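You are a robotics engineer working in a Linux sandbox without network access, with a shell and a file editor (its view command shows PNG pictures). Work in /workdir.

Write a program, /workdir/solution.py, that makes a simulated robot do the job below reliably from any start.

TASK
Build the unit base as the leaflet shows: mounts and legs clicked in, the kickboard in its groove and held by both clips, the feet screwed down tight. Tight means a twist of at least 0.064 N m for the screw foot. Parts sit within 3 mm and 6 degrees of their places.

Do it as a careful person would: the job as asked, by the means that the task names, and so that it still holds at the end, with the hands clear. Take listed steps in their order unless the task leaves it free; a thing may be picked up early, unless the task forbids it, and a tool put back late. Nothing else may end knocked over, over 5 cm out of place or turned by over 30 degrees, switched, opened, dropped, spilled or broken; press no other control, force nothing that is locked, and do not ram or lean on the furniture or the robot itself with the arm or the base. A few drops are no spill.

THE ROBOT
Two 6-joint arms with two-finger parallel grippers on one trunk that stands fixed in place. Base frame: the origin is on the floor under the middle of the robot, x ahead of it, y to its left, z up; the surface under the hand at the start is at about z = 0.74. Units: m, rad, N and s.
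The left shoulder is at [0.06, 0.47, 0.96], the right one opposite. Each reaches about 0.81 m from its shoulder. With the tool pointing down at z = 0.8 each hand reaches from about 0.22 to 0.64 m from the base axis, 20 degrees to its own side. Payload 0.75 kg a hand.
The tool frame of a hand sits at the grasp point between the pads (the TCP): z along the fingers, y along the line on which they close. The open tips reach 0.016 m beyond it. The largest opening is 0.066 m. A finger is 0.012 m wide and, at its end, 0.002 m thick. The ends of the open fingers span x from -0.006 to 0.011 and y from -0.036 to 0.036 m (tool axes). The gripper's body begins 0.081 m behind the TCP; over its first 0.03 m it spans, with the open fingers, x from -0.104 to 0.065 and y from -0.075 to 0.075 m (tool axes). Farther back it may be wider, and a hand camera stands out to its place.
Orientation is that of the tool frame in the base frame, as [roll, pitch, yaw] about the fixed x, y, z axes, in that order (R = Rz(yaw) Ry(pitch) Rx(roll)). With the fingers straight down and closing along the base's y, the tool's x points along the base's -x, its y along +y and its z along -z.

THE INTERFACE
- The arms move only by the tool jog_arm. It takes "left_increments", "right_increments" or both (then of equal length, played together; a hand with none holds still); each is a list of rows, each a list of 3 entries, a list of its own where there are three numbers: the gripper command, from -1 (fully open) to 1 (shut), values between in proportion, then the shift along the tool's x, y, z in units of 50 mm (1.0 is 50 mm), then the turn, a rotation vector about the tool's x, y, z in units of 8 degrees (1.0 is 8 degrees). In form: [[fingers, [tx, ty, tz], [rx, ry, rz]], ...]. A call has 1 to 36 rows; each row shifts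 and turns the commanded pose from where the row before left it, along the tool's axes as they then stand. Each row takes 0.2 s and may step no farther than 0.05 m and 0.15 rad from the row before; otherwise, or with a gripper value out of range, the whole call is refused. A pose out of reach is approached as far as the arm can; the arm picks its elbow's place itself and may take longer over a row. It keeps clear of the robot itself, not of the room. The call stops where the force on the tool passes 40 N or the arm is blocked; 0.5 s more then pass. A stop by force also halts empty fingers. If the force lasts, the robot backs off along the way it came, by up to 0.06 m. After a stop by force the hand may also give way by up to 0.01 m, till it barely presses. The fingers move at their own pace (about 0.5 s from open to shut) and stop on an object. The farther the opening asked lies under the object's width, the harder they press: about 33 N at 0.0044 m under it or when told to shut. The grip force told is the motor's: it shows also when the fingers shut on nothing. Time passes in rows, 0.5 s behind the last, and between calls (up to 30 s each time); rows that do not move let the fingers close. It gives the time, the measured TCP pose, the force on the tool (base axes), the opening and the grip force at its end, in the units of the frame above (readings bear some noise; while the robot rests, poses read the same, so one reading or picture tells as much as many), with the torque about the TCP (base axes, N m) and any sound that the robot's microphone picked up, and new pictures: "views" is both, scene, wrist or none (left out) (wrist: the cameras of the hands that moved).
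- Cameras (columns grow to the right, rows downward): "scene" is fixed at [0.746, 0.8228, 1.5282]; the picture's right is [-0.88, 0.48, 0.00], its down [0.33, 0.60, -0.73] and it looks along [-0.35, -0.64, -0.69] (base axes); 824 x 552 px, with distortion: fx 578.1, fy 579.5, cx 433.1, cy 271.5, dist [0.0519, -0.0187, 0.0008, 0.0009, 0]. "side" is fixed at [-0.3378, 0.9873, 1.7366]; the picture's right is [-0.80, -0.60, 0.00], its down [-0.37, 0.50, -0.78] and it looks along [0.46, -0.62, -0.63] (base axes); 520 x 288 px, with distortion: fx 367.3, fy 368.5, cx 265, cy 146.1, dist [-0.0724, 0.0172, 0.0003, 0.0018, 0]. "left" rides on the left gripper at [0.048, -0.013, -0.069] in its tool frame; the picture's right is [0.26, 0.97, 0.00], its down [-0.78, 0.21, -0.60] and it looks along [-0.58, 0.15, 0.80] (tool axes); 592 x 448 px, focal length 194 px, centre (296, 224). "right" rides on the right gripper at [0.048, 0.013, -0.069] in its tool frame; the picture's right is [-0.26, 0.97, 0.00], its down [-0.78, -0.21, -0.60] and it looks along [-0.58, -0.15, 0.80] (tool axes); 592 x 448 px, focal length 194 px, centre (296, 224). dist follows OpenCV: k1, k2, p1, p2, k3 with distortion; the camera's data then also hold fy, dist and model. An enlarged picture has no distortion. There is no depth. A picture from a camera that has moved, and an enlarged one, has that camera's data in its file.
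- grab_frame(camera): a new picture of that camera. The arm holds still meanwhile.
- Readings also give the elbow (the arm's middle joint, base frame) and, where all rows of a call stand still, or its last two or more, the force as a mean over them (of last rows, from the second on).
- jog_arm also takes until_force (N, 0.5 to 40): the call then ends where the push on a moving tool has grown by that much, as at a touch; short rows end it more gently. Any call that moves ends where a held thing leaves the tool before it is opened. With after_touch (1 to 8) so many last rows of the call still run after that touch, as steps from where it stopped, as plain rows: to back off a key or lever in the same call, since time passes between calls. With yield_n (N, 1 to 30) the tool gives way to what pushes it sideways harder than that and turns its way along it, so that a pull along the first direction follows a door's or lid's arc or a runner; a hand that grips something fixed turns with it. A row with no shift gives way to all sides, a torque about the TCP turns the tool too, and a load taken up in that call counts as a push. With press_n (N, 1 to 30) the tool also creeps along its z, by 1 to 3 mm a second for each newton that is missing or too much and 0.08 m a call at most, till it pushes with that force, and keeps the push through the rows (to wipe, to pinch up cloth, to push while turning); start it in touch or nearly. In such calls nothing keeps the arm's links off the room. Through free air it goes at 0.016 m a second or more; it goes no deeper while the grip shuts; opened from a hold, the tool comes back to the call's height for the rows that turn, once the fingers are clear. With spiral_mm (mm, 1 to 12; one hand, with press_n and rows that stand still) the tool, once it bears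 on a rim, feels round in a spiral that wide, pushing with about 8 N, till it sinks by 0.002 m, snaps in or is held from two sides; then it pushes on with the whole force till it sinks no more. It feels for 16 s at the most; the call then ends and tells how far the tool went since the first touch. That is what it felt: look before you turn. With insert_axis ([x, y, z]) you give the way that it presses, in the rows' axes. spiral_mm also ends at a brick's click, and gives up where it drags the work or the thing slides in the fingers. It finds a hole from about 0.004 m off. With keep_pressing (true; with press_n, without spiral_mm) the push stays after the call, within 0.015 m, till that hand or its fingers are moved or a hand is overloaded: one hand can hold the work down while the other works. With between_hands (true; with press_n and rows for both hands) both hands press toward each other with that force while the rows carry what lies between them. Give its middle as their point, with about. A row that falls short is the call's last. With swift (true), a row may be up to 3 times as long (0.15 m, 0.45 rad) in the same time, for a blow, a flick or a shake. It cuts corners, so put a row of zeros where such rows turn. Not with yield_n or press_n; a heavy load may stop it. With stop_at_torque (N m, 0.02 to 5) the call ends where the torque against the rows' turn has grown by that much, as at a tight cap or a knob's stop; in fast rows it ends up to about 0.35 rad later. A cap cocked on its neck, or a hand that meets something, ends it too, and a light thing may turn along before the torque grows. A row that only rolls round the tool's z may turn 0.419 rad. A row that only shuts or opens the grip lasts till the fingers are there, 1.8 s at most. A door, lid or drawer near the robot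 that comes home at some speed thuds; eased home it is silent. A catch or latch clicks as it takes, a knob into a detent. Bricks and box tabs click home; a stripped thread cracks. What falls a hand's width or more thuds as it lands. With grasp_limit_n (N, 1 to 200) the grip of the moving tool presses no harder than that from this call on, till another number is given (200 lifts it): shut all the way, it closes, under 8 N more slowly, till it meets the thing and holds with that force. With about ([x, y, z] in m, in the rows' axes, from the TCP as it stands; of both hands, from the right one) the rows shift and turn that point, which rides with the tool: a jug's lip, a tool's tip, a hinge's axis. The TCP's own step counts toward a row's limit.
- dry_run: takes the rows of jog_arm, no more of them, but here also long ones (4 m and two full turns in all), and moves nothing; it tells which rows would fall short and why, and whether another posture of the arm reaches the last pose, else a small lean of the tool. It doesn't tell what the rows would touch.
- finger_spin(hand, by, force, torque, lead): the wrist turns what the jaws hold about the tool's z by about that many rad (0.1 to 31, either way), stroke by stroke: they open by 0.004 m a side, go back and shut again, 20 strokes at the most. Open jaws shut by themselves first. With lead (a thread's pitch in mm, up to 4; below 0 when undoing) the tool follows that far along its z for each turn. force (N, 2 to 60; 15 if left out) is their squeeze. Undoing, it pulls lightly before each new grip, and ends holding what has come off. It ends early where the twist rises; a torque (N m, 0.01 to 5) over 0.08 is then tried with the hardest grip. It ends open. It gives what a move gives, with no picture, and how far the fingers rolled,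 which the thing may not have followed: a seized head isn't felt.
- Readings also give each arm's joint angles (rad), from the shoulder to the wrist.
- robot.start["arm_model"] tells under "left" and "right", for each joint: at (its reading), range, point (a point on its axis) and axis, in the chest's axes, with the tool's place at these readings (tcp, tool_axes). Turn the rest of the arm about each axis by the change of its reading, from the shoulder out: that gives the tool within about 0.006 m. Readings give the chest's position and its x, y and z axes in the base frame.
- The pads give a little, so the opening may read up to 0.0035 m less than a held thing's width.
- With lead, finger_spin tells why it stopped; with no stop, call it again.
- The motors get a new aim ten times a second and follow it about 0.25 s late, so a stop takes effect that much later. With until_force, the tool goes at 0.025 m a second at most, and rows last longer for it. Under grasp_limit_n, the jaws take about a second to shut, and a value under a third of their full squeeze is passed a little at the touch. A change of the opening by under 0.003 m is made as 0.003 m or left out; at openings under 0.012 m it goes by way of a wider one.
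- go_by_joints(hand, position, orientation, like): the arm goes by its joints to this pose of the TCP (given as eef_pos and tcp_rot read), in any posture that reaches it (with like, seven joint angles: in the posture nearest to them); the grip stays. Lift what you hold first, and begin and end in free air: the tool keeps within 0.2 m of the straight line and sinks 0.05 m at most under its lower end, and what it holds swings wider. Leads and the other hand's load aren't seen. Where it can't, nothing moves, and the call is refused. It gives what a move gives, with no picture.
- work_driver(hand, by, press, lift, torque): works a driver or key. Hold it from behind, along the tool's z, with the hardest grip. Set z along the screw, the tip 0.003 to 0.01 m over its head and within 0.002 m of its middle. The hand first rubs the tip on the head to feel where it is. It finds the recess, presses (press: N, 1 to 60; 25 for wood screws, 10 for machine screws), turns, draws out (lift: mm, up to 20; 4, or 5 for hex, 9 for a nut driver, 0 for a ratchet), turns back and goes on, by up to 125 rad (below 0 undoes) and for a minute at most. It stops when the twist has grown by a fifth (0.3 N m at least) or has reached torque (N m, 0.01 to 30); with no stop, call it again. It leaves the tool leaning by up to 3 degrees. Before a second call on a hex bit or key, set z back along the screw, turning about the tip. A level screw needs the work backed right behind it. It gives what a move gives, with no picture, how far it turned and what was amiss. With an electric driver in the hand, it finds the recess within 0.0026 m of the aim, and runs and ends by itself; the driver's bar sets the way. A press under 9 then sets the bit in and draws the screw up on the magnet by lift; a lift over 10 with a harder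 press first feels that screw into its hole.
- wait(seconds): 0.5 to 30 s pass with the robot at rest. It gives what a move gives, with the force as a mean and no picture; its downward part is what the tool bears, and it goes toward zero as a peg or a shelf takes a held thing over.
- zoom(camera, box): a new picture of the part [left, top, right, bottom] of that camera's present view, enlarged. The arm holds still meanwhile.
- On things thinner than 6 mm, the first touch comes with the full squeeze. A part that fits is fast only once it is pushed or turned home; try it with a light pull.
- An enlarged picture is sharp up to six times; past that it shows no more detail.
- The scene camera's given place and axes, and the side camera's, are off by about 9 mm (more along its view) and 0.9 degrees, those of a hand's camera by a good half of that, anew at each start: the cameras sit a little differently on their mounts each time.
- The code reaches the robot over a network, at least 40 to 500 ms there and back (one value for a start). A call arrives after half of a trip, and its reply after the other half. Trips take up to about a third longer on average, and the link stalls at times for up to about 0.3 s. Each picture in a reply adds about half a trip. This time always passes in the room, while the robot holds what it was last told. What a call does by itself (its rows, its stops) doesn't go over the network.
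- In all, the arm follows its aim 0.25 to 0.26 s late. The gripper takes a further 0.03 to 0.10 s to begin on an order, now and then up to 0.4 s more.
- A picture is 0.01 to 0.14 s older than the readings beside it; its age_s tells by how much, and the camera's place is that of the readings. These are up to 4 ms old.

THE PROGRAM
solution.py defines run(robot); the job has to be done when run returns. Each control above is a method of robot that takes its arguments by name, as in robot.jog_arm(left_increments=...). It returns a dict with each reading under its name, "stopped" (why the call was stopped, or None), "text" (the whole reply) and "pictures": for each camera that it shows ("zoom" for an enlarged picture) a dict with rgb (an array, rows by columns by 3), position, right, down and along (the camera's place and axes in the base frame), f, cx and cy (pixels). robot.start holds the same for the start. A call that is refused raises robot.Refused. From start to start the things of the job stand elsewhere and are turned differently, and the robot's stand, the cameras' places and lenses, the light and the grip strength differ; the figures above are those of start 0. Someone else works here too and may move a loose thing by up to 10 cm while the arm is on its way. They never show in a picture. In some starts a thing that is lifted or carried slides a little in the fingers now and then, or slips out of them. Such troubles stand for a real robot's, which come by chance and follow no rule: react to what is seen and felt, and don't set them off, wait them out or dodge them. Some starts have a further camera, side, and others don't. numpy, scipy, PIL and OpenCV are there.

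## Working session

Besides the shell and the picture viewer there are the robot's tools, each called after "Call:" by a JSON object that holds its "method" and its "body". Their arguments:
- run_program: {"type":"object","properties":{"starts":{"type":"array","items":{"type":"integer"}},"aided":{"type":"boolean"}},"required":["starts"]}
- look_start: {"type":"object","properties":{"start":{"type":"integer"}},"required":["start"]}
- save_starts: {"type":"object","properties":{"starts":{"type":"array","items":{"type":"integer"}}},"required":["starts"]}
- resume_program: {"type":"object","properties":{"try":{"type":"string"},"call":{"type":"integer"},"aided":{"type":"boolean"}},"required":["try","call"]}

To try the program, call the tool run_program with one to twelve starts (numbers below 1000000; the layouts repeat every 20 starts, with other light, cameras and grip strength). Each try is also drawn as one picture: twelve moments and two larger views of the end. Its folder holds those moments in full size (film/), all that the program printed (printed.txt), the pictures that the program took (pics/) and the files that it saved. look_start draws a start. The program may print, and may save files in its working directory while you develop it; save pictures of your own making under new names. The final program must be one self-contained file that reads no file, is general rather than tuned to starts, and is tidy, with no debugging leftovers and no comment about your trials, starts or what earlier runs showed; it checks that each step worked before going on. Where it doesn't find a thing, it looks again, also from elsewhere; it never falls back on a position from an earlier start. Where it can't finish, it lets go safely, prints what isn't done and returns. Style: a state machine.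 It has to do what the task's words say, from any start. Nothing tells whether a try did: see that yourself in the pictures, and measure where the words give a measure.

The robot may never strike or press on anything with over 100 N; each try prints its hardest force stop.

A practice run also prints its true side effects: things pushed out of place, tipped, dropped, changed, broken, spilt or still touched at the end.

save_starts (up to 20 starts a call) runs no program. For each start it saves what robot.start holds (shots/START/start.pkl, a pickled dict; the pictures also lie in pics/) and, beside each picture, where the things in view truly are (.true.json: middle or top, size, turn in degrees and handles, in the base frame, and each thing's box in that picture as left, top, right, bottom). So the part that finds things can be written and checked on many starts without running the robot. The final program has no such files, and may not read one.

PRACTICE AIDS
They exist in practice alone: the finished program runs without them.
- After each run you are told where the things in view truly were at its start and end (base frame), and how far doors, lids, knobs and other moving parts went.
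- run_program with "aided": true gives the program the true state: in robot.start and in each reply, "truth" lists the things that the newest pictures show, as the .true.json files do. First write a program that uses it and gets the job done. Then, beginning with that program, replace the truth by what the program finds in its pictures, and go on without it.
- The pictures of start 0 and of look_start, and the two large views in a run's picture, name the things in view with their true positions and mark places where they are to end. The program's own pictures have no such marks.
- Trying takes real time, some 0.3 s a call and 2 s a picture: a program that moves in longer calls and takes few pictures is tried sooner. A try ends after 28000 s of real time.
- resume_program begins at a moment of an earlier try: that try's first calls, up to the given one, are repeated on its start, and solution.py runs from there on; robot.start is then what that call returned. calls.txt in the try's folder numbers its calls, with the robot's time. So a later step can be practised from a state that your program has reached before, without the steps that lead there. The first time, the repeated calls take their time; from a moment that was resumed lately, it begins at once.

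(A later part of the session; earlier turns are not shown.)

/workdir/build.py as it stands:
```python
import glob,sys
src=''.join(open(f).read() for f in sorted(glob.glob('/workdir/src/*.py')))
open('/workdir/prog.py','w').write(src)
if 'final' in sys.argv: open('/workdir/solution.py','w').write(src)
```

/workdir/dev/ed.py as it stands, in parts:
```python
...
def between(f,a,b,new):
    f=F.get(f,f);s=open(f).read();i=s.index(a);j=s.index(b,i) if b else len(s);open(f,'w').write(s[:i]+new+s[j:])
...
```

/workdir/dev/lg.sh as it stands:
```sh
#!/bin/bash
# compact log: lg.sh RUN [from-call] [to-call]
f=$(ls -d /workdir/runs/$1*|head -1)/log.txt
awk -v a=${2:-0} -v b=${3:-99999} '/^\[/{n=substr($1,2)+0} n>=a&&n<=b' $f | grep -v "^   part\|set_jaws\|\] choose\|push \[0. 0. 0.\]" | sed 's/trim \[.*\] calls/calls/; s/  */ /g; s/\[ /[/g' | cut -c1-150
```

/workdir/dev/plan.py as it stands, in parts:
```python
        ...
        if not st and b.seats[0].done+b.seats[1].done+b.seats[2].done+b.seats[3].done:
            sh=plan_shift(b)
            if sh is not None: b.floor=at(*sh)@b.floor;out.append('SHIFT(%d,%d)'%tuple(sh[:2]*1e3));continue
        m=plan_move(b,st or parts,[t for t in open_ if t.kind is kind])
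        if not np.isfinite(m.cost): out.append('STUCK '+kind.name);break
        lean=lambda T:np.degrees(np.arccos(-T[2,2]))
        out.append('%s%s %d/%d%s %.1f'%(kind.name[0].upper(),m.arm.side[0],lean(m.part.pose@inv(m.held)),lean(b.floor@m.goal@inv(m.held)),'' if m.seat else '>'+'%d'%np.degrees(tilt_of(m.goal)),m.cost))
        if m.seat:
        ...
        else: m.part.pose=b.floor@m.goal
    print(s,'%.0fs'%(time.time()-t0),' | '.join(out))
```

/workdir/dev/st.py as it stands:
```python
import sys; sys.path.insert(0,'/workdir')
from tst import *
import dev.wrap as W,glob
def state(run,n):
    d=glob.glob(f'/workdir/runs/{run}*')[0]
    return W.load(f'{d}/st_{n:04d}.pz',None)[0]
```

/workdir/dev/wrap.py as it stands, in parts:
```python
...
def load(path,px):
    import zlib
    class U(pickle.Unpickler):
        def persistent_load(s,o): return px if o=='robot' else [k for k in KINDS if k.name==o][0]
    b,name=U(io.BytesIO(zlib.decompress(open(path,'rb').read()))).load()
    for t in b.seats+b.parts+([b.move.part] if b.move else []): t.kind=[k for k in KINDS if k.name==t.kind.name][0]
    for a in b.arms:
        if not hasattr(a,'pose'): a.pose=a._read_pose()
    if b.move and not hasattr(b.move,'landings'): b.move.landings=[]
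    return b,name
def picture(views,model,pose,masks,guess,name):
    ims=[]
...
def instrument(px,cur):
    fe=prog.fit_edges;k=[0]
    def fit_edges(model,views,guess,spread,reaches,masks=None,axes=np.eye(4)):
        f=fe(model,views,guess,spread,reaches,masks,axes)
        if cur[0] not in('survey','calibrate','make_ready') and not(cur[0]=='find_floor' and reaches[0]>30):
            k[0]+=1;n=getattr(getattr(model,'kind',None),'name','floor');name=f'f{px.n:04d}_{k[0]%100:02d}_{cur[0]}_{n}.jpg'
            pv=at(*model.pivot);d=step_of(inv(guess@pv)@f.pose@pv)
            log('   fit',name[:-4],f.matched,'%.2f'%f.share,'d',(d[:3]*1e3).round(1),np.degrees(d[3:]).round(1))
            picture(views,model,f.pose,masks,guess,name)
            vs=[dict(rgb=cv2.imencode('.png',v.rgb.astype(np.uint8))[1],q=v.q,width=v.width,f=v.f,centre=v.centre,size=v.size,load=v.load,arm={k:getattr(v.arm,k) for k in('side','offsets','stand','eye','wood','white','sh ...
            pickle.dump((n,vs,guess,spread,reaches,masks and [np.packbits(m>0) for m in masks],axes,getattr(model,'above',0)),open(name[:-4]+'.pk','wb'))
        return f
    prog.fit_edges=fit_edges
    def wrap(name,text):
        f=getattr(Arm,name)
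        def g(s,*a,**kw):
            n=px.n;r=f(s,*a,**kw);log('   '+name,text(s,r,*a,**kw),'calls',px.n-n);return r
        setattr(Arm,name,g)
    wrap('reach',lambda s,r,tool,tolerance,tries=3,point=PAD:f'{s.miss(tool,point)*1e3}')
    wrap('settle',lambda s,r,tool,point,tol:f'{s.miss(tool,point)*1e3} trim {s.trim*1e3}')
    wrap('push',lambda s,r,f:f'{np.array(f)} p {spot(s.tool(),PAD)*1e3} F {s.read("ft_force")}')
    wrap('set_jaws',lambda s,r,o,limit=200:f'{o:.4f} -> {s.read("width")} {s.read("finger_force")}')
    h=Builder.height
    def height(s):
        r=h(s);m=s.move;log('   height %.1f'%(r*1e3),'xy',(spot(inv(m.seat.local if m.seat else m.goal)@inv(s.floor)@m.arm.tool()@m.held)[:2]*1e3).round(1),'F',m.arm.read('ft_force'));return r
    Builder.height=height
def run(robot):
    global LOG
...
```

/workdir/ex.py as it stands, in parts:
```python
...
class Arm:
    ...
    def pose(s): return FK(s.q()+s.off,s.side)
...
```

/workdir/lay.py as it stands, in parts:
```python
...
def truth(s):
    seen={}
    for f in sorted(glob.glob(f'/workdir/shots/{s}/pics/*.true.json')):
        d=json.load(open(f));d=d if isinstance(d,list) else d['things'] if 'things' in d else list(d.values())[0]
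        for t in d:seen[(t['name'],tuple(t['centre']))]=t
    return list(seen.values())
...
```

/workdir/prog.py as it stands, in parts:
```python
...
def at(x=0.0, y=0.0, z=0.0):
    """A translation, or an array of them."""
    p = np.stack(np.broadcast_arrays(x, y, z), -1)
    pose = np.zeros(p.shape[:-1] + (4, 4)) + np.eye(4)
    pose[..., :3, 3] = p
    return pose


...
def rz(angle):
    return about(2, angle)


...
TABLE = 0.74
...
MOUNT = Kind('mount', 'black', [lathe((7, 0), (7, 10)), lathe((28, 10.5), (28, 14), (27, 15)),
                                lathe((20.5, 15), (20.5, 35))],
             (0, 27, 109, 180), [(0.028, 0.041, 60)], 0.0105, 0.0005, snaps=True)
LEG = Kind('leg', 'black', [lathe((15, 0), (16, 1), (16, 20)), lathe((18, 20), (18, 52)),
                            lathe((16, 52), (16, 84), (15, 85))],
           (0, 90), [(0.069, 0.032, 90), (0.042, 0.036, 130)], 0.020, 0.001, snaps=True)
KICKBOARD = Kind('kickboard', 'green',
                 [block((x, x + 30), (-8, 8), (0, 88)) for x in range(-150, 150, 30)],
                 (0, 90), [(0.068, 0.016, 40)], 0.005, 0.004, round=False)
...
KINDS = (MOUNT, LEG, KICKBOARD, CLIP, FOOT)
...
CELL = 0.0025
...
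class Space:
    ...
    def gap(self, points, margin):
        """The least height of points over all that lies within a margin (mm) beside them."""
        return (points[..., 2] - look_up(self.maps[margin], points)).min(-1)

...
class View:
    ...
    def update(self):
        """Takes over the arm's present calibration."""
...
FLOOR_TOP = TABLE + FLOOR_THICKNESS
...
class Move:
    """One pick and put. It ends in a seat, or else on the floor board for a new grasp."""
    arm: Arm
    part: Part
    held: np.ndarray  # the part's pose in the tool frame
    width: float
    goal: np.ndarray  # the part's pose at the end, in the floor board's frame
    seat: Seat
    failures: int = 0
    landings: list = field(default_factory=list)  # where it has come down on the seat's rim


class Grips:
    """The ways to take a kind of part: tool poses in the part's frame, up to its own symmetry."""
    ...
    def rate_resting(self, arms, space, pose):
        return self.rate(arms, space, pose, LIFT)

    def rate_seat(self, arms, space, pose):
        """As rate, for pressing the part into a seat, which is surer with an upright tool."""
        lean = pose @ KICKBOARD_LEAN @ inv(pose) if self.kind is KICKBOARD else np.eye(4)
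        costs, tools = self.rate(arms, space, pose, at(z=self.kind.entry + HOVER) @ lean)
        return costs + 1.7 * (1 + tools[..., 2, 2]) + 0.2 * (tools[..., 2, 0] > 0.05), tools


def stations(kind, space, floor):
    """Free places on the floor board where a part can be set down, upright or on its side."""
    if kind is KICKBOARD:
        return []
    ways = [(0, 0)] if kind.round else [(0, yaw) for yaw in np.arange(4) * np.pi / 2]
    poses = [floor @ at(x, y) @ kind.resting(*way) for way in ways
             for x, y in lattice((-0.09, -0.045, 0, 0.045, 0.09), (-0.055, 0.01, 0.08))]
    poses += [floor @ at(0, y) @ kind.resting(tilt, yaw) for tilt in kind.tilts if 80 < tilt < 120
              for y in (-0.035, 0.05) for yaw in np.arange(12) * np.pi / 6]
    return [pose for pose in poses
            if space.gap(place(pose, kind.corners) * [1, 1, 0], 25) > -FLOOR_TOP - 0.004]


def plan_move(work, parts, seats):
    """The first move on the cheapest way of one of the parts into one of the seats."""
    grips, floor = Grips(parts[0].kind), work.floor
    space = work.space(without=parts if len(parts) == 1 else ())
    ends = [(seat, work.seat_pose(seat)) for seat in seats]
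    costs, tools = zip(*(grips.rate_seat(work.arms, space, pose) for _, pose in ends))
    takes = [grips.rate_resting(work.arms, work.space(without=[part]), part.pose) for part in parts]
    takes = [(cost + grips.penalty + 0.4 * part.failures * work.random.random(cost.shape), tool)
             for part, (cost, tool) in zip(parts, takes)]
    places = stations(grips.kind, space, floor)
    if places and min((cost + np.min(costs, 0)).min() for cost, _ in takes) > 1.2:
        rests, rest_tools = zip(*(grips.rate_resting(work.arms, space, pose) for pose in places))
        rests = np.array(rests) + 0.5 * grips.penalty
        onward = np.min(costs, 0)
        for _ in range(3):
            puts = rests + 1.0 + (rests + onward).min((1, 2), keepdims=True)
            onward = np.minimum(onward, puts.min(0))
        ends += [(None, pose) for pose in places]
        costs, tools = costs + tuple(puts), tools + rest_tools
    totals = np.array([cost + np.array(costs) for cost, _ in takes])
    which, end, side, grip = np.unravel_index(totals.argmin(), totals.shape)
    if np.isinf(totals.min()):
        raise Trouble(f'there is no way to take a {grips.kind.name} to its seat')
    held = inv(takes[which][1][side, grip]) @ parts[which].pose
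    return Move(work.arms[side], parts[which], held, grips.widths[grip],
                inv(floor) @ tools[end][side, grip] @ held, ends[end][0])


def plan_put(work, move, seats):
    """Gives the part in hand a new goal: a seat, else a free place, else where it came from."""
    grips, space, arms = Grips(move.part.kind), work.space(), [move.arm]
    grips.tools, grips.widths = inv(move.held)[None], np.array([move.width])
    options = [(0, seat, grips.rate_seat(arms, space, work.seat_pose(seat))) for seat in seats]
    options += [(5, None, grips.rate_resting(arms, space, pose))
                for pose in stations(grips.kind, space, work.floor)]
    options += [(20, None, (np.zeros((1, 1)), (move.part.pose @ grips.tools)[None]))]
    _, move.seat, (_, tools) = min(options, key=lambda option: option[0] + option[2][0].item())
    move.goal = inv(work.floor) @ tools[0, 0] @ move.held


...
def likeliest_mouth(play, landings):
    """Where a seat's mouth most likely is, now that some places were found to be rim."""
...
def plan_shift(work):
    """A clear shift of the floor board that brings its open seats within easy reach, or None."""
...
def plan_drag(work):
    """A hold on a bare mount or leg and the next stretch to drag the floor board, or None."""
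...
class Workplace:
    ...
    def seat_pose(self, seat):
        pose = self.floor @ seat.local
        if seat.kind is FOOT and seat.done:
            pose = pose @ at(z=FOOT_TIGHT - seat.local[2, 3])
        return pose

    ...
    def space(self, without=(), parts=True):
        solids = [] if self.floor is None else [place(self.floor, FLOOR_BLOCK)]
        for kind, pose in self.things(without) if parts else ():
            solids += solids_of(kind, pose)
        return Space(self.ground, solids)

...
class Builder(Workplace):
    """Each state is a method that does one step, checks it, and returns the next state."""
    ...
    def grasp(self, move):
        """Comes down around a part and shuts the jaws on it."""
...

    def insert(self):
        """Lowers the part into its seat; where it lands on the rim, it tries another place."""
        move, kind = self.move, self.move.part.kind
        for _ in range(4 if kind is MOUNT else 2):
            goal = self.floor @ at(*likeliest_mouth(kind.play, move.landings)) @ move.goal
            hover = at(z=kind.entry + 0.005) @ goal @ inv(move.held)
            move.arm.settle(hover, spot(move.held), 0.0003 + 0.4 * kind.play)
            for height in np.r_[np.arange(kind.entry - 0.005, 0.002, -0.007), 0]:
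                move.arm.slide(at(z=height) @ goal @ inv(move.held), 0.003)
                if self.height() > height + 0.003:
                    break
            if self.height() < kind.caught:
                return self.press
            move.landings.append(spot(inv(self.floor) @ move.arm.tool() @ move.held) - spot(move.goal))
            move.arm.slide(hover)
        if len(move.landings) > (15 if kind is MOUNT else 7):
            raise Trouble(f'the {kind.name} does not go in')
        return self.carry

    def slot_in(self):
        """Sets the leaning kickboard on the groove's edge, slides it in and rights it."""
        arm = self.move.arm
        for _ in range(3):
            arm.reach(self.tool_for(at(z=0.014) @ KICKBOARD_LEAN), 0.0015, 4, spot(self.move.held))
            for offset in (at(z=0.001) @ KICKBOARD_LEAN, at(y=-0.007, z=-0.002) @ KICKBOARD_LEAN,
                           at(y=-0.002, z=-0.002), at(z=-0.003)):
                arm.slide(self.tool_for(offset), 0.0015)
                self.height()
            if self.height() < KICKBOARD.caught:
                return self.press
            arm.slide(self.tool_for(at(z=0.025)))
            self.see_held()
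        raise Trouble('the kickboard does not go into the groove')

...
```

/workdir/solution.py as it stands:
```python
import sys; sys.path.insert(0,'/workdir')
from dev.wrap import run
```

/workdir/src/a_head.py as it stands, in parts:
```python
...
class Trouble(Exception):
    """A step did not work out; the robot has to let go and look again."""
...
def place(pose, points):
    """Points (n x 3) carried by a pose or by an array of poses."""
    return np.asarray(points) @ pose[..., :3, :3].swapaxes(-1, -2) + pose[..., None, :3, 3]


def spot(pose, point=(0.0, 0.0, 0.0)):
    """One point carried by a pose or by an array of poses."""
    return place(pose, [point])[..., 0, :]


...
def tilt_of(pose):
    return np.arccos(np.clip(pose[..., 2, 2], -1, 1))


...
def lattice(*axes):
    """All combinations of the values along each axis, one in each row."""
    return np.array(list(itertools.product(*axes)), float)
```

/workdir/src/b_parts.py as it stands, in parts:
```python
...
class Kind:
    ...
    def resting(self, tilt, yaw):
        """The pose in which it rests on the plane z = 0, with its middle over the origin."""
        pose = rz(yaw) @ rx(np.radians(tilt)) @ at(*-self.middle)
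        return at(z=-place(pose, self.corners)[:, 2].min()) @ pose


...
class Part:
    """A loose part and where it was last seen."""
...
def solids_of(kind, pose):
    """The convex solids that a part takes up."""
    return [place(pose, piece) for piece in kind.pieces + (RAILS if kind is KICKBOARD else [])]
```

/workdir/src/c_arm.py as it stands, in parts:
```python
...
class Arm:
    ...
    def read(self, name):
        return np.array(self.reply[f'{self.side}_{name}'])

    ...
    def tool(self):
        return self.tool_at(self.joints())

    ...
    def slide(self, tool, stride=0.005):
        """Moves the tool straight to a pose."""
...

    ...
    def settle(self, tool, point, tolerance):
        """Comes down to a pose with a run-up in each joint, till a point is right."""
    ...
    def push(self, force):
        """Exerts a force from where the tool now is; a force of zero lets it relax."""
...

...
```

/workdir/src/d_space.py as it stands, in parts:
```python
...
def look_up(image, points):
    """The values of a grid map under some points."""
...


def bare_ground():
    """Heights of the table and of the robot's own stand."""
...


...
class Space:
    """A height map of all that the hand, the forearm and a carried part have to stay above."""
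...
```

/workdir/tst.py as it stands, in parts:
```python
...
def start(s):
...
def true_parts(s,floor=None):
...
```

```bash
cd /workdir && export OMP_NUM_THREADS=1 && python3 - <<'E'
from dev.ed import *
between('g','def stations(','def plan_move(','''def free_places(work, space):
    """A few roomy places on the table, well apart and as near to both arms as may be."""
    room = CELL * ndimage.distance_transform_edt(work.table & (space.heights < TABLE + 0.002))
    points = lattice(np.arange(0.24, 0.62, 0.01), np.arange(-0.45, 0.45, 0.01), [TABLE])
    points = points[look_up(room, points) > 0.05]
    worth = 3 * np.minimum(look_up(room, points), 0.08) - norm(points - (0.35, 0, TABLE), axis=1)
    chosen = []
    for point in points[np.argsort(-worth)]:
        if all(norm(point - other) > 0.09 for other in chosen):
            chosen.append(point)
    return [at(*point) for point in chosen[:6]]


def stations(work, kind, space):
    """Free poses in which a part can be set down for a new grasp, upright or on its side."""
    if kind is KICKBOARD:
        return []
    table = free_places(work, space)
    small = lattice((-0.09, -0.045, 0, 0.045, 0.09), (-0.055, 0.01, 0.08))
    poses = [where @ kind.resting(0, yaw) for yaw in np.arange(1 if kind.round else 4) * np.pi / 2
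             for where in [*work.floor @ at(*small.T), *table]]
    poses += [where @ kind.resting(tilt, yaw) for tilt in kind.tilts if 80 < tilt < 120
              for where in [*work.floor @ at(y=[-0.035, 0.05]), *table]
              for yaw in np.arange(12) * np.pi / 6]
    corners = place(np.array(poses), kind.corners)
    corners[..., 2] = corners[..., 2].min(1, keepdims=True)
    return [pose for pose, gap in zip(poses, space.gap(corners, 25)) if gap > -0.004]


''')
sub('g','stations(grips.kind, space, floor)','stations(work, grips.kind, space)')
sub('g','stations(grips.kind, space, work.floor)','stations(work, grips.kind, space)')
sub('g',"return costs + 1.7 * (1 + tools[..., 2, 2])","return costs + 3.5 * (1 + tools[..., 2, 2])")
sub('g',"""    move.goal = inv(work.floor) @ tools[0, 0] @ move.held
""","""    move.goal, move.landings = inv(work.floor) @ tools[0, 0] @ move.held, []
""")
sub('g','''"""One pick and put. It ends in a seat, or else on the floor board for a new grasp."""''','''"""One pick and put. It ends in a seat, or else at a free place for a new grasp."""''')
sub('g',"""    landings: list = field(default_factory=list)  # where it has come down on the seat's rim
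""","""    landings: list = field(default_factory=list)  # where it has come down on the seat's rim
    drift: np.ndarray = 0.0  # how far it tends to stray from its aim on the way down
""")
between('k','    def insert(self):','    def slot_in(self):','''    def sink(self, goal):
        """Lowers the part to its goal, with a light push where it catches; True if it gets in."""
        move, kind = self.move, self.move.part.kind
        for height in np.r_[np.arange(kind.entry - 0.005, 0.002, -0.007), 0]:
            move.arm.slide(at(z=height) @ goal @ inv(move.held), 0.003)
            if self.height() > height + 0.003:
                break
        before = kind.entry + 0.0003
        while kind.caught < self.height() < before - 0.001:
            before = self.height()
            move.arm.push(-9 * Z)
        move.arm.force = np.zeros(3)
        return self.height() < kind.caught

    def insert(self):
        """Brings the part into its seat; where it lands on the rim, it tries another place."""
        move, kind = self.move, self.move.part.kind
        for _ in range(4 if kind is MOUNT else 2):
            aim = likeliest_mouth(kind.play, move.landings) - move.drift
            goal = self.floor @ at(*aim) @ move.goal
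            hover = at(z=kind.entry + 0.005) @ goal @ inv(move.held)
            move.arm.settle(hover, spot(move.held), 0.0003 + 0.4 * kind.play)
            if self.sink(goal):
                return self.press
            landing = spot(inv(self.floor) @ move.arm.tool() @ move.held) - spot(move.goal)
            move.landings.append(landing)
            move.drift = 0.6 * move.drift + 0.4 * np.clip(landing - aim, -0.002, 0.002) * [1, 1, 0]
            move.arm.slide(hover)
        if len(move.landings) > (15 if kind is MOUNT else 7):
            raise Trouble(f'the {kind.name} does not go in')
        return self.carry

''')
sub('w',"""        r=h(s);m=s.move;log(""","""        r=h(s);m=s.move
        if lastn[0]==px.n: return r
        lastn[0]=px.n;log(""")
sub('w',"    h=Builder.height\n","    h=Builder.height;lastn=[0]\n")
sub('w',"    return b,name\n","    if b.move and not hasattr(b.move,'drift'): b.move.drift=0.0\n    return b,name\n")
s=open('dev/plan.py').read()
s=s.replace("""        m=plan_move(b,st or parts,[t for t in open_ if t.kind is kind])
        if not np.isfinite(m.cost): out.append('STUCK '+kind.name);break
        lean=lambda T:np.degrees(np.arccos(-T[2,2]))
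""","""        try:
            m=plan_move(b,st or parts,[t for t in open_ if t.kind is kind]);m=plan_move(b,[m.part],[t for t in open_ if t.kind is kind])
        except Trouble: out.append('STUCK '+kind.name+str([(spot(p.pose,kind.middle)[:2]*1e3).round() for p in parts]));break
        lean=lambda T:np.degrees(np.arccos(np.clip(-T[2,2],-1,1)))+.5
""").replace("'%s%s %d/%d%s %.1f'","'%s%s%d/%d%s'").replace("np.degrees(tilt_of(m.goal)),m.cost))","(np.degrees(tilt_of(m.goal))+.5)+'t'*bool(place(m.goal,kind.corners)[:,2].min()<-.01)))").replace("' | '.join","' '.join")
s=s.replace("""            sh=plan_shift(b)
            if sh is not None: b.floor""","""            sh=plan_drag(b)
            if sh is not None: sh=sh[1];b.floor""")
open('dev/plan.py','w').write(s)
E
python3 build.py && python3 - <<'E'
from dev.st import *
b=state('027',787);t=time.time()
m=plan_move(b,[p for p in b.parts if p.kind is LEG],[s for s in b.seats if s.kind is LEG and not s.filled]);print(m.arm.side,b.floor@m.goal,time.time()-t)
E
(python3 dev/plan.py 0 101 102 106 109 110 > /tmp/a.txt &  python3 dev/plan.py 111 112 113 114 118 119 > /tmp/b.txt; wait; cat /tmp/a.txt /tmp/b.txt)
```

```text
right [[ 0.   -0.    1.    0.29]
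 [ 1.   -0.   -0.   -0.1 ]
 [ 0.    1.    0.    0.76]
 [ 0.    0.    0.    1.  ]] 1.1928846836090088
0 25s Ml0/0 SHIFT(-25,20) Ml0/0 Ml0/0 Ml10/10 Lr0/0 Lr30/60>0 Ll0/0 Lr0/0>90t Lr30/60>0 Ll0/0 Lr20/0>90t Ll30/60>0 Ll10/10 Kl0/0 SHIFT(-20,-35) SHIFT(-20,-35) Cl0/0 Cl0/0 Fr0/0r468 Fr0/0r554 Fr30/30r373 Fr30/30>0 Fl10/10r477
101 22s Ml0/0 Ml0/0 Ml0/0 Ml30/30 Lr0/0 Lr10/10 Lr20/20>90t Lr30/60>0 Ll0/0 Lr20/0>90t Lr30/60>0 Ll0/0 Kl0/0 SHIFT(-35,-30) Cl0/0 Cl10/10 Fr0/0r463 Fr0/0r554 Fr30/30r408 Fr40/40r517
102 21s Ml0/0 SHIFT(-30,15) Ml0/0>0t Mr0/0 Ml0/0>0t Mr20/20 Ml40/40 Lr0/0 SHIFT(-65,0) Lr0/0 Lr31/60>0 Ll0/0 Lr0/0>90t Lr40/50>0 Ll10/10 Kl0/0 SHIFT(-65,-5) Cl0/0 Cl20/20>0 Cr10/10 Fr0/0r396 Fr0/0r509 Fr10/10r469 Fr30/30r554
106 12s Ml0/0 Ml0/0 Ml10/10 Ml0/0>0 Mr10/10 Lr0/0 Lr31/60>0 Ll0/0 Lr10/0>90t Lr40/50>0t Lr10/10 STUCK leg[array([ 585., -145.])]
109 20s Ml0/0 SHIFT(-50,0) SHIFT(-50,0) Ml0/0 Ml0/0 Ml30/30 Lr20/20 Lr30/60>0 Ll0/0 Lr30/60>0 Ll0/0 Lr0/0>90t Lr30/60>0t Lr10/10 Kl0/0 SHIFT(-35,-30) Cl0/0 Cl10/10 Fr0/0r455 Fr0/0r552 Fr20/20r405 Fr40/40r504
110 20s Ml0/0 SHIFT(-40,20) SHIFT(-40,20) Ml0/0 Ml0/0 Ml20/20 Lr10/10 Lr40/50>0 Ll0/0 Ll40/50>0 Ll0/0 Lr40/40>90t Lr30/60>0 Ll10/10 Kl20/20 SHIFT(-22,-42) SHIFT(-20,-45) Cl0/0 Cl20/20 Fr0/0r486 Fr0/0r554 Fr30/30r386 Fr50/50r512
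111 20s Ml0/0 SHIFT(-45,10) SHIFT(-45,10) Ml0/0 Ml10/10 Ml40/40 Lr31/60>0t Lr0/0 Lr30/60>0 Ll0/0 Lr20/20>90t Ll40/50>0 Ll0/0 STUCK leg[array([ 748., -221.])]
112 28s Ml0/0 SHIFT(-40,15) Ml0/0 Ml0/0 Ml30/30 Lr32/60>0 Ll0/0 Lr40/50>0t Lr10/10 Lr10/0>90t Ll40/50>0 Ll0/0 Lr18/15>90t Ll40/50>0 Ll10/10 Kl0/0 SHIFT(-22,-50) SHIFT(-30,-45) Cl0/0 Cl0/0 Fr0/0r460 Fr0/0r553 Fr30/30r383 Fr2/50r481
113 19s Ml0/0 SHIFT(-20,10) Ml10/10 Ml10/10 Ml0/0>0 Mr10/10 Lr0/0 Lr10/10 Lr32/60>0 Ll0/0 Lr20/0>90t Lr30/60>0 Ll10/10 Kl0/0 SHIFT(-65,0) Cl0/0 Cl0/0 Fr0/0r449 Fr10/10r553 Fr20/20r419 Fr0/0>0 Fl0/0r549
114 28s Ml0/0 SHIFT(-20,20) Ml0/0 Ml20/20 Ml30/30 Lr10/10 Lr15/18>90t SHIFT(-45,-2) SHIFT(-50,-5) Lr0/0>90t Lr30/60>0 Ll0/0 Lr20/20>90t Lr30/60>0 Ll0/0 Lr20/0>90t Lr30/60>0 Ll10/10 Kl0/0 SHIFT(-15,-45) SHIFT(-15,-45) Cl0/0 Cl10/10 Fr0/0r451 Fr0/0r553 Fr20/20r398 Fr0/0>0 Fl0/0r488
118 16s Ml0/0 SHIFT(-45,15) Ml10/10 Ml30/30 Ml10/10>0 Mr10/10 Lr0/0 Lr10/10 Lr30/60>0 Ll10/10 Lr20/20>90t Lr40/50>0 Ll20/20 Kl0/0 SHIFT(-40,0) SHIFT(-40,0) Cl0/0 Cl0/0>0 Cr10/10 Fr0/0r408 Fr0/0r522 Fr10/10r467 Fr30/30r553
119 16s Ml0/0 SHIFT(-40,-20) SHIFT(-40,-20) Ml0/0 Ml0/0 Ml30/30 Lr0/0 Lr10/10 Lr31/60>0 Ll0/0 Lr20/20>90t Lr30/60>0 Ll0/0 Kl0/0 SHIFT(-30,-30) Cl0/0 Cl0/0 Fr0/0r474 Fr0/0r554 Fr30/30r408 Fr2/50r529
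```

```bash
cd /workdir && export OMP_NUM_THREADS=1 && python3 - <<'E'
from tst import *
for s in range(20):
    b=Builder(start(s));P=true_parts(s);o=[]
    T=lay.truth(s);f=[t for t in T if t['name']=='unit floor'][0]
    b.floor=at(*f['centre'][:2],FLOOR_TOP)@rz(np.radians(f['yaw']));b.ground=bare_ground();b.parts=[Part(k,p) for k,p,_ in P]
    for p in b.parts:
        c,_=Grips(p.kind).rate_resting(b.arms,b.space(without=[p]),p.pose)
        if c.min()>0.75: o.append('%s%s t%d yaw%d c%.1f'%(p.kind.name,(spot(p.pose,p.kind.middle)[:2]*1e3).round(),np.degrees(tilt_of(p.pose)),np.degrees(np.arctan2(p.pose[1,2],p.pose[0,2])),c.min()))
    print(s,o)
E
python3 - <<'E'
import cv2,numpy as np
a=[cv2.imread(f'/workdir/shots/{s}/pics/000_scene.png') for s in (6,11)]
cv2.imwrite('/workdir/v/a.png',np.hstack(a))
E
ls shots/6/pics
```

```text
0 []
1 ['foot[608. -77.] t0 yaw0 c1.1']
2 ['mount[620. 159.] t0 yaw0 c0.8']
3 ['clip[230. 473.] t0 yaw0 c1.1']
4 ['clip[271. 278.] t0 yaw0 c0.8']
5 []
6 []
7 []
8 ['clip[236. 521.] t0 yaw0 c1.0', 'clip[230. 386.] t0 yaw0 c1.3']
9 ['leg[ 534. -141.] t90 yaw-130 c0.8']
10 ['leg[ 705. -186.] t90 yaw16 c0.8']
11 ['leg[ 750. -213.] t90 yaw97 cinf']
12 ['leg[282. -86.] t90 yaw14 c0.8', 'leg[ 331. -133.] t90 yaw-177 c0.8']
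13 []
14 []
15 []
16 []
17 ['leg[ 477. -149.] t90 yaw-98 c0.8', 'leg[620. -37.] t90 yaw180 cinf']
18 []
19 []
000_left.json
000_left.png
000_left.true.json
000_right.json
000_right.png
000_right.true.json
000_scene.json
000_scene.png
000_scene.true.json
000_side.json
000_side.png
000_side.true.json
```

```bash
cd /workdir && python3 - <<'E'
import cv2,numpy as np
a=[cv2.imread(f'/workdir/shots/{s}/pics/000_scene.png')[60:420,60:660] for s in (6,11,17,12)]
cv2.imwrite('/workdir/v/a.png',np.vstack([np.hstack(a[:2]),np.hstack(a[2:])]))
E
```

```text
(no output)
```

View /workdir/v/a.png

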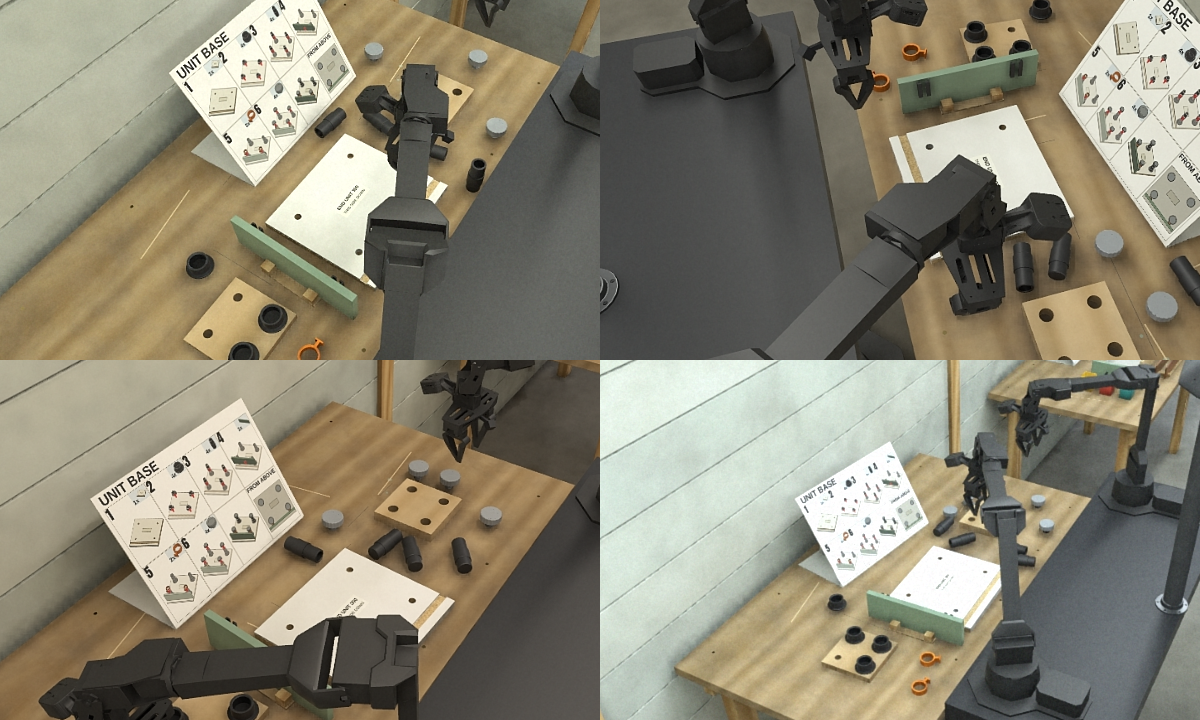

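```bash
cd /workdir && export OMP_NUM_THREADS=1 && python3 - <<'E'
from tst import *
d=pickle.load(open('dev/w106.pkl','rb'));b=Builder(start(6));b.__dict__.update(d);K={k.name:k for k in KINDS}
b.parts=[Part(K[n],p) for n,p in d['parts']]
p=[p for p in b.parts if p.kind is LEG and p.pose[0,3]>.54][0];print(p.pose,b.floor)
g=Grips(LEG);print(g.rate_resting(b.arms,b.space(without=[p]),p.pose)[0][1])
h=b.space().heights
im=cv2.applyColorMap(np.uint8(np.clip((h-.74)/.2,0,1)**.5*255),cv2.COLORMAP_JET)[::-1,::-1]
cv2.imwrite('v/a.png',im[20:340])
b.ground=bare_ground();print(g.rate_resting(b.arms,b.space(without=[p]),p.pose)[0][1])
print([t for t in lay.truth(6) if 'leaf' in t['name'] or 'stand' in t['name']])
E
```

```text
[[-0.99  0.    0.11  0.58]
 [ 0.11  0.    0.99 -0.19]
 [-0.    1.   -0.    0.76]
 [ 0.    0.    0.    1.  ]] [[-0.02  1.    0.    0.4 ]
 [-1.   -0.02  0.    0.02]
 [ 0.    0.    1.    0.76]
 [ 0.    0.    0.    1.  ]]
[ inf  inf  inf  inf  inf  inf  inf  inf  inf  inf  inf  inf  inf  inf  inf 0.64 0.67  inf  inf  inf  inf  inf  inf  inf  inf  inf  inf  inf  inf  inf  inf  inf 1.78
 1.61 1.25 1.35  inf  inf]
[ inf  inf  inf  inf  inf  inf  inf  inf  inf  inf  inf  inf  inf  inf  inf 0.64 0.67  inf  inf  inf  inf  inf  inf  inf  inf  inf  inf  inf  inf  inf  inf  inf 0.78
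 0.69 0.22 0.17 1.31  inf]
[]
```

```bash
cd /workdir && export OMP_NUM_THREADS=1 && python3 - <<'E'
from dev.ed import *
between('g','def plan_move(','def plan_put(','''def plan_move(work, parts, seats):
    """The first move on the cheapest way of one of the parts into one of the seats.

    A part goes first if it would be hard to get at once these seats are filled.
    """
    grips, floor, arms = Grips(parts[0].kind), work.floor, work.arms
    space = work.space(without=parts if len(parts) == 1 else ())
    ends = [(seat, work.seat_pose(seat)) for seat in seats]
    later = Space(work.space(without=parts).heights,
                  [solid for _, pose in ends for solid in solids_of(grips.kind, pose)])
    costs, tools = zip(*(grips.rate_seat(arms, space, pose) for _, pose in ends))
    takes, take_tools = zip(*(grips.rate_resting(arms, work.space(without=[part]), part.pose)
                              for part in parts))
    takes = np.array([cost + grips.penalty + 0.4 * part.failures * work.random.random(cost.shape)
                      for part, cost in zip(parts, takes)])
    places = stations(work, grips.kind, space) if (takes + np.min(costs, 0)).min() > 1.2 else []
    if places:
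        rests, rest_tools = zip(*(grips.rate_resting(arms, space, pose) for pose in places))
        rests = np.array(rests) + 0.5 * grips.penalty
        onward = np.min(costs, 0)
        for _ in range(3):
            puts = rests + 1.0 + (rests + onward).min((1, 2), keepdims=True)
            onward = np.minimum(onward, puts.min(0))
        ends += [(None, pose) for pose in places]
        costs, tools = costs + tuple(puts), tools + rest_tools
    haste = [min(grips.rate_resting(arms, later, part.pose)[0].min(), 8) for part in parts]
    totals = np.array([cost + np.array(costs) - lead for cost, lead in zip(takes, haste)])
    if np.isinf(totals.min()):
        raise Trouble(f'there is no way to take a {grips.kind.name} to its seat')
    which, end, side, grip = np.unravel_index(totals.argmin(), totals.shape)
    held = inv(take_tools[which][side, grip]) @ parts[which].pose
    return Move(arms[side], parts[which], held, grips.widths[grip],
                inv(floor) @ tools[end][side, grip] @ held, ends[end][0])


''')
sub('g',"""    places = stations(work, grips.kind, space) if (takes + np.min(costs, 0)).min() > 1.2 else []
""","""    hardest = (takes + np.min(costs, 0)).min((1, 2)).max()
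    places = stations(work, grips.kind, space) if hardest > 1.2 else []
""")
E
python3 build.py; python3 dev/plan.py 106; echo '{"try":"027_start0","call":787,"state":"choose","until":"done>=15 or b.troubles>1"}' > dev/cfg.json
```

```text
106 30s Ml0/0 Ml0/0 Ml10/10 Ml0/0>0 Mr10/10 Lr20/0>90 Lr40/50>0t Lr0/0 Lr10/10 Lr31/60>0 Ll0/0 Lr10/0>90t Lr30/60>0 Ll0/0 Kl0/0 SHIFT(-20,-10) Cl0/0 Cl20/20 Fr0/0r451 Fr0/0r553 Fr20/20r442 Fr40/40r549
```

Call:
{"method": "resume_program", "body": {"try": "027_start0", "call": 787}}

```text
start 0: the program ran to its end; ended at 1906 s after 343 calls; force stops 0; side effects: lg clip is still touched; picture: runs/028_start0/film.png
truly, at the start (base frame, m): unit floor middle [0.391, 0.105, 0.749], turned -90.0 degrees; kickboard middle [0.398, 0.316, 0.789], turned 178.0 degrees; kickboard clip middle [0.386, 0.453, 0.748], turned -15.0 degrees; kickboard clip middle [0.259, 0.396, 0.748], turned 172.0 degrees; leg mount middle [0.365, 0.593, 0.757], turned 29.0 degrees; unit leg middle [0.261, -0.11, 0.758], turned -125.0 degrees; screw foot middle [0.609, -0.205, 0.758], turned 141.0 degrees; leg mount middle [0.478, 0.414, 0.764], turned -92.0 degrees; unit leg middle [0.366, -0.128, 0.782], turned -105.0 degrees; screw foot middle [0.519, -0.376, 0.758], turned 63.0 degrees; leg mount middle [0.567, 0.496, 0.764], turned -92.0 degrees; unit leg middle [0.467, -0.109, 0.758], turned -126.0 degrees; screw foot middle [0.301, -0.334, 0.758], turned -62.0 degrees; leg mount middle [0.564, 0.41, 0.764], turned -92.0 degrees; unit leg middle [0.586, -0.113, 0.758], turned 15.0 degrees; screw foot middle [0.294, -0.255, 0.758], turned -175.0 degrees
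truly, at the end (base frame, m): unit floor middle [0.326, 0.053, 0.749], turned -91.0 degrees; kickboard middle [0.219, 0.056, 0.797], turned -91.0 degrees; kickboard clip middle [0.248, -0.048, 0.885], turned -94.0 degrees; kickboard clip middle [0.259, 0.396, 0.748], turned 172.0 degrees; leg mount middle [0.259, 0.154, 0.765], turned -48.0 degrees; unit leg middle [0.417, 0.152, 0.805], turned -81.0 degrees; screw foot middle [0.609, -0.205, 0.758], turned 141.0 degrees; leg mount middle [0.257, -0.046, 0.765], turned -146.0 degrees; unit leg middle [0.257, -0.046, 0.805], turned -91.0 degrees; screw foot middle [0.519, -0.376, 0.758], turned 63.0 degrees; leg mount middle [0.417, 0.152, 0.765], turned -118.0 degrees; unit leg middle [0.415, -0.048, 0.805], turned 18.0 degrees; screw foot middle [0.301, -0.334, 0.758], turned -62.0 degrees; leg mount middle [0.415, -0.048, 0.765], turned -113.0 degrees; unit leg middle [0.259, 0.154, 0.805], turned -51.0 degrees; screw foot middle [0.294, -0.255, 0.758], turned -175.0 degrees
done 9/15 troubles 2 calls 1130 t 1906 real 577 cpu 27
```

```bash
cd /workdir; dev/lg.sh 028 860 1200 | grep -v "_floor \|examine_" | tail -120
```

```text
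[871 t1512 r147 c11] pick left leg at [241. -90. 740.] tilt 0 lean 9/10 w 0.032 -> seat[100. 90. 5.]
 fit f0876_13_pick_leg 183 1.00 d [-0.2 0.3 0.2] [0. -0. 0.2]
 settle [0.57 0.41 -0.43] calls 3
[883 t1530 r164 c11] carry left leg at [241. -89. 740.] tilt 0 lean 10/10 w 0.032 -> seat[100. 90. 5.]
 fit f0889_15_carry_leg 119 0.98 d [0.7 0.4 1.2] [0.1 0. 0.1]
[889 t1538 r175 c12] insert 
 settle [0.8 -0.05 -0.29] calls 6
 height 15.4 xy [-0.3 0. ] F [0.3 -1. 2.1]
 height 8.7 xy [-0.1 0.1] F [-0.6 -0.1 1.8]
 height 1.1 xy [0.1 0.1] F [0.8 -1.5 2.9]
[898 t1555 r195 c12] press 
 push [-0. -0. -12.] p [453.31 28.74 830.54] F [-3.1 2.3 10.5] calls 1
 push [-0. -0. -17.] p [453.39 28.93 830.29] F [-1.8 2.8 16.5] calls 1
 push [-0. -0. -22.] p [453.33 29.13 830.27] F [-2.6 3.3 17.2] calls 1
 * 902 ['heard: snap'] None
 push [-0. -0. -26.] p [453.44 29.24 829.5 ] F [-1.3 1.2 20.9] calls 1
[902 t1560 r203 c12] release 
[906 t1565 r209 c12] check 
 fit f0912_17_check_leg 109 0.99 d [0.2 0.3 -0.2] [0.1 -0.2 0.1]
[912 t1570 r215 c13] examine left kickboard at [400. 319. 745.] tilt 0 lean 0/0 w 0.016 -> seat[-0. -112. -5.]
[921 t1587 r230 c14] pick left kickboard at [400. 319. 744.] tilt 0 lean 0/0 w 0.016 -> seat[-0. -112. -5.]
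 fit f0926_19_pick_kickboard 173 0.82 d [-2. -0.1 -0.6] [0. 0. 0.]
 settle [-0.18 -0.23 -0.86] calls 3
[933 t1607 r249 c14] carry left kickboard at [402. 319. 744.] tilt 0 lean 0/0 w 0.016 -> seat[-0. -112. -5.]
 fit f0939_21_carry_kickboard 98 0.99 d [-0.7 0.1 1.3] [-0. 0.2 -0.1]
[939 t1618 r262 c15] slot_in 
 reach [0.78 -0.38 0.63] calls 4
 height 6.2 xy [3.5 5. ] F [0. 0.5 1.3]
 height 3.0 xy [2.4 0.3] F [1.6 -1.7 -1.3]
 height 2.0 xy [3. 0.1] F [-2.2 5.1 -1.6]
 height 1.0 xy [3.7 0.6] F [-3.8 5. -0.8]
[947 t1633 r282 c15] press 
 push [-0. -0. -8.] p [251.9 125.06 820.66] F [0. -0.8 0.7] calls 1
[948 t1634 r284 c15] release 
[952 t1639 r289 c15] check 
 fit f0959_23_check_kickboard 456 0.84 d [5.3 0.5 -0.4] [3.2 -0. -0.1]
[959 t1651 r300 c16] regrip 
 fit f0964_24_regrip_kickboard 159 0.98 d [-2.1 0.6 -0. ] [0.9 -0.5 -0. ]
 settle [0.07 0.43 -0.04] calls 2
 reach [-0.78 -1.23 -0.01] calls 5
[974 t1673 r320 c16] press 
 push [-0. -0. -8.] p [246.98 129.93 819.88] F [2.6 -1.1 9. ] calls 1
[975 t1674 r321 c16] release 
[979 t1680 r327 c17] check 
 fit f0986_26_check_kickboard 326 0.97 d [-1.3 0. -0.4] [0.1 0.1 0.1]
 fit f0992_27_drag_floor_leg 102 1.00 d [-0. 0. 0.] [-0. -0. 0.1]
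 settle [0.57 0.14 0.1 ] calls 2
 reach [2.34 1.51 0.18] calls 1
 reach [6.56 4.38 0.18] calls 3
 reach [2.92 0.33 0.27] calls 1
 floor [344.5 88.5 758. ] -90.7
 fit f1015_29_drag_floor_leg 102 1.00 d [-0.5 0.2 -0.5] [0. 0. -0.1]
 settle [0.4 0.89 0.07] calls 2
 reach [2.97 2.24 0.18] calls 1
 reach [4.95 3.85 0.09] calls 3
 reach [3.66 0.81 0.02] calls 1
 floor [332. 51.4 758. ] -90.2
[1033 t1751 r404 c21] examine left clip at [390. 459. 741.] tilt 0 lean 0/0 w 0.041 -> seat[-100. -68. 56.]
[1042 t1768 r420 c22] pick left clip at [391. 459. 739.] tilt 0 lean 0/0 w 0.041 -> seat[-100. -68. 56.]
 fit f1048_32_pick_clip 140 0.99 d [-0.4 -0.5 0.2] [-0.1 -0. 0.2]
 settle [-0.15 0.55 -0.98] calls 3
[1055 t1790 r438 c22] carry left clip at [390. 458. 740.] tilt 0 lean 0/0 w 0.041 -> seat[-100. -68. 56.]
 fit f1060_34_carry_clip 186 0.99 d [0. 0.3 0.6] [-0.3 -0.1 -0.5]
[1060 t1798 r447 c23] insert 
 settle [-0.04 0.26 0.26] calls 4
 height 32.1 xy [-0.1 0.9] F [0. 1.4 11.2]
 push [-0. -0. -9.] p [264.59 154.54 859.07] F [-0.7 1.2 11. ] calls 1
 height 31.8 xy [-0.6 0.7] F [-0.7 1.2 11. ]
 settle [-0.44 -0.17 -0.2 ] calls 2
 height 31.8 xy [1.4 1.3] F [1.2 -1. 11.4]
 push [-0. -0. -9.] p [265.01 153.04 858.91] F [0.4 0.6 10.5] calls 1
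 height 31.7 xy [0.9 1.2] F [0.4 0.6 10.5]
[1072 t1818 r468 c23] carry left clip at [390. 458. 740.] tilt 0 lean 0/0 w 0.041 -> seat[-100. -68. 56.]
 fit f1077_36_carry_clip 180 0.98 d [-0. 0.5 0. ] [-5. 0.2 0.3]
[1077 t1821 r473 c24] insert 
 settle [-0.37 0.23 -0.24] calls 2
 height 32.1 xy [0.6 -0.9] F [-1.1 1.8 10. ]
 push [-0. -0. -9.] p [261.62 154.4 857.45] F [0.5 -0.6 8. ] calls 1
 height 30.8 xy [-0.1 -1.5] F [0.5 -0.6 8. ]
 push [-0. -0. -9.] p [261.5 154.34 857.43] F [0.5 -0.9 7.7] calls 1
 height 30.8 xy [-0. -1.6] F [0.5 -0.9 7.7]
 settle [-0.18 0.07 -0.25] calls 1
 height 31.7 xy [0.2 0.3] F [-1. 0.5 9.2]
 push [-0. -0. -9.] p [262.9 154.51 858.03] F [0.6 -1.3 7.4] calls 1
 height 31.4 xy [-0.3 -0.2] F [0.6 -1.3 7.4]
[1087 t1836 r490 c24] carry left clip at [390. 458. 740.] tilt 0 lean 5/5 w 0.041 -> seat[-100. -68. 56.]
 fit f1092_38_carry_clip 177 1.00 d [-0. 0.5 0. ] [-5.8 0.1 0.1]
[1092 t1839 r496 c24] insert 
 settle [0.04 0.38 -0.21] calls 3
 height 31.9 xy [1.2 -0.3] F [-2.3 1.5 10.6]
 push [-0. -0. -9.] p [260.68 154.35 856.79] F [0.6 -0.9 8.3] calls 1
 height 30.5 xy [0.1 -1.5] F [0.6 -0.9 8.3]
 push [-0. -0. -9.] p [259.65 154.73 854.16] F [3.2 -4.4 2.9] calls 1
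 height 27.9 xy [-0.3 -2.6] F [3.2 -4.4 2.9]
 push [-0. -0. -9.] p [259.49 154.65 852.36] F [3.2 -3.3 3.7] calls 1
 height 26.1 xy [-0.2 -2.8] F [3.2 -3.3 3.7]
 push [-0. -0. -9.] p [259.54 154.67 850.55] F [2.9 -5.4 3.7] calls 1
 height 24.3 xy [-0.3 -2.7] F [2.9 -5.4 3.7]
 push [-0. -0. -9.] p [259.69 154.74 849.57] F [4.4 -4.1 4.2] calls 1
 height 23.3 xy [-0.3 -2.6] F [4.4 -4.1 4.2]
 settle [-0.29 -0.02 -0.24] calls 1
 height 31.9 xy [1.1 0.6] F [-1.8 1. 10.3]
 push [-0. -0. -9.] p [261.58 154.37 856.51] F [0.5 -0.9 9.3] calls 1
 height 30.2 xy [0. -0.6] F [0.5 -0.9 9.3]
 push [-0. -0. -9.] p [261.44 154.4 856.46] F [0.8 -2.3 9.9] calls 1
 height 30.2 xy [-0. -0.8] F [0.8 -2.3 9.9]
[1107 t1861 r525 c25] carry left clip at [390. 458. 740.] tilt 0 lean 11/11 w 0.041 -> seat[-100. -68. 56.]
 fit f1112_40_carry_clip 171 0.96 d [-0. 0.5 0.1] [-5.9 0.1 0. ]
[1112 t1864 r531 c25] insert 
 settle [0.06 -0.45 0.3 ] calls 3
 height 33.1 xy [2. 1.2] F [-3.3 1.5 14.9]
 settle [0.4 0.22 -0.16] calls 1
 height 33.1 xy [3. 0.8] F [-0.9 0.9 11.1]
!! insert: the clip does not go in
[1120 t1877 r546 c26] recover 
 floor [326.5 52.1 758. ] -91.2
[1126 t1892 r562 c26] carry left clip at [390. 458. 740.] tilt 0 lean 17/16 w 0.041 -> seat[100. -68. 56.]
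!! carry: the floor board is not where it was
[1130 t1906 r577 c27] recover 
done 9/15 troubles 2 calls 1130 t 1906 real 577 cpu 27
```

```bash
cd /workdir && ls runs/028_start0/f10[5-9]*.jpg runs/028_start0/f11[23]*.jpg | xargs -n1 basename | tr '\n' ' '; grep -h "carry_floor" runs/028_start0/log.txt | tail -7; python3 - <<'E'
import cv2,numpy as np,glob
f=[glob.glob(f'/workdir/runs/028_start0/f{n}*.jpg')[0] for n in('1059_33','1060_34','1091_37','1092_38')]
a=[cv2.imread(x) for x in f]
cv2.imwrite('/workdir/v/a.png',np.vstack([np.hstack(a[:2]),np.hstack(a[2:])]))
E
```

```text
f1059_33_carry_floor.jpg f1060_34_carry_clip.jpg f1076_35_carry_floor.jpg f1077_36_carry_clip.jpg f1091_37_carry_floor.jpg f1092_38_carry_clip.jpg f1126_41_find_floor_floor.jpg f1130_42_carry_floor.jpg f1130_43_carry_floor.jpg    fit f0938_20_carry_floor 0 0.00 d [0. 0. 0.] [0. 0. 0.]
   fit f1059_33_carry_floor 82 0.96 d [-1.1 -1.  -0.1] [-0.3 -0.3 -0.6]
   fit f1076_35_carry_floor 77 0.92 d [ 0.  -0.3 -0.4] [-0.2 -0.4 -0.1]
   fit f1091_37_carry_floor 62 0.89 d [ 0.  -0.6 -0.3] [-0.2 -0.4 -0.1]
   fit f1111_39_carry_floor 44 0.92 d [ 0.1 -0.8 -0.4] [-0.1 -0.2 -0.1]
   fit f1130_42_carry_floor 49 0.64 d [-0.1 -0.   0.1] [-0.1  0.   0. ]
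   fit f1130_43_carry_floor 54 0.61 d [-0.2  7.4  0. ] [-0.1  0.   0.1]
```

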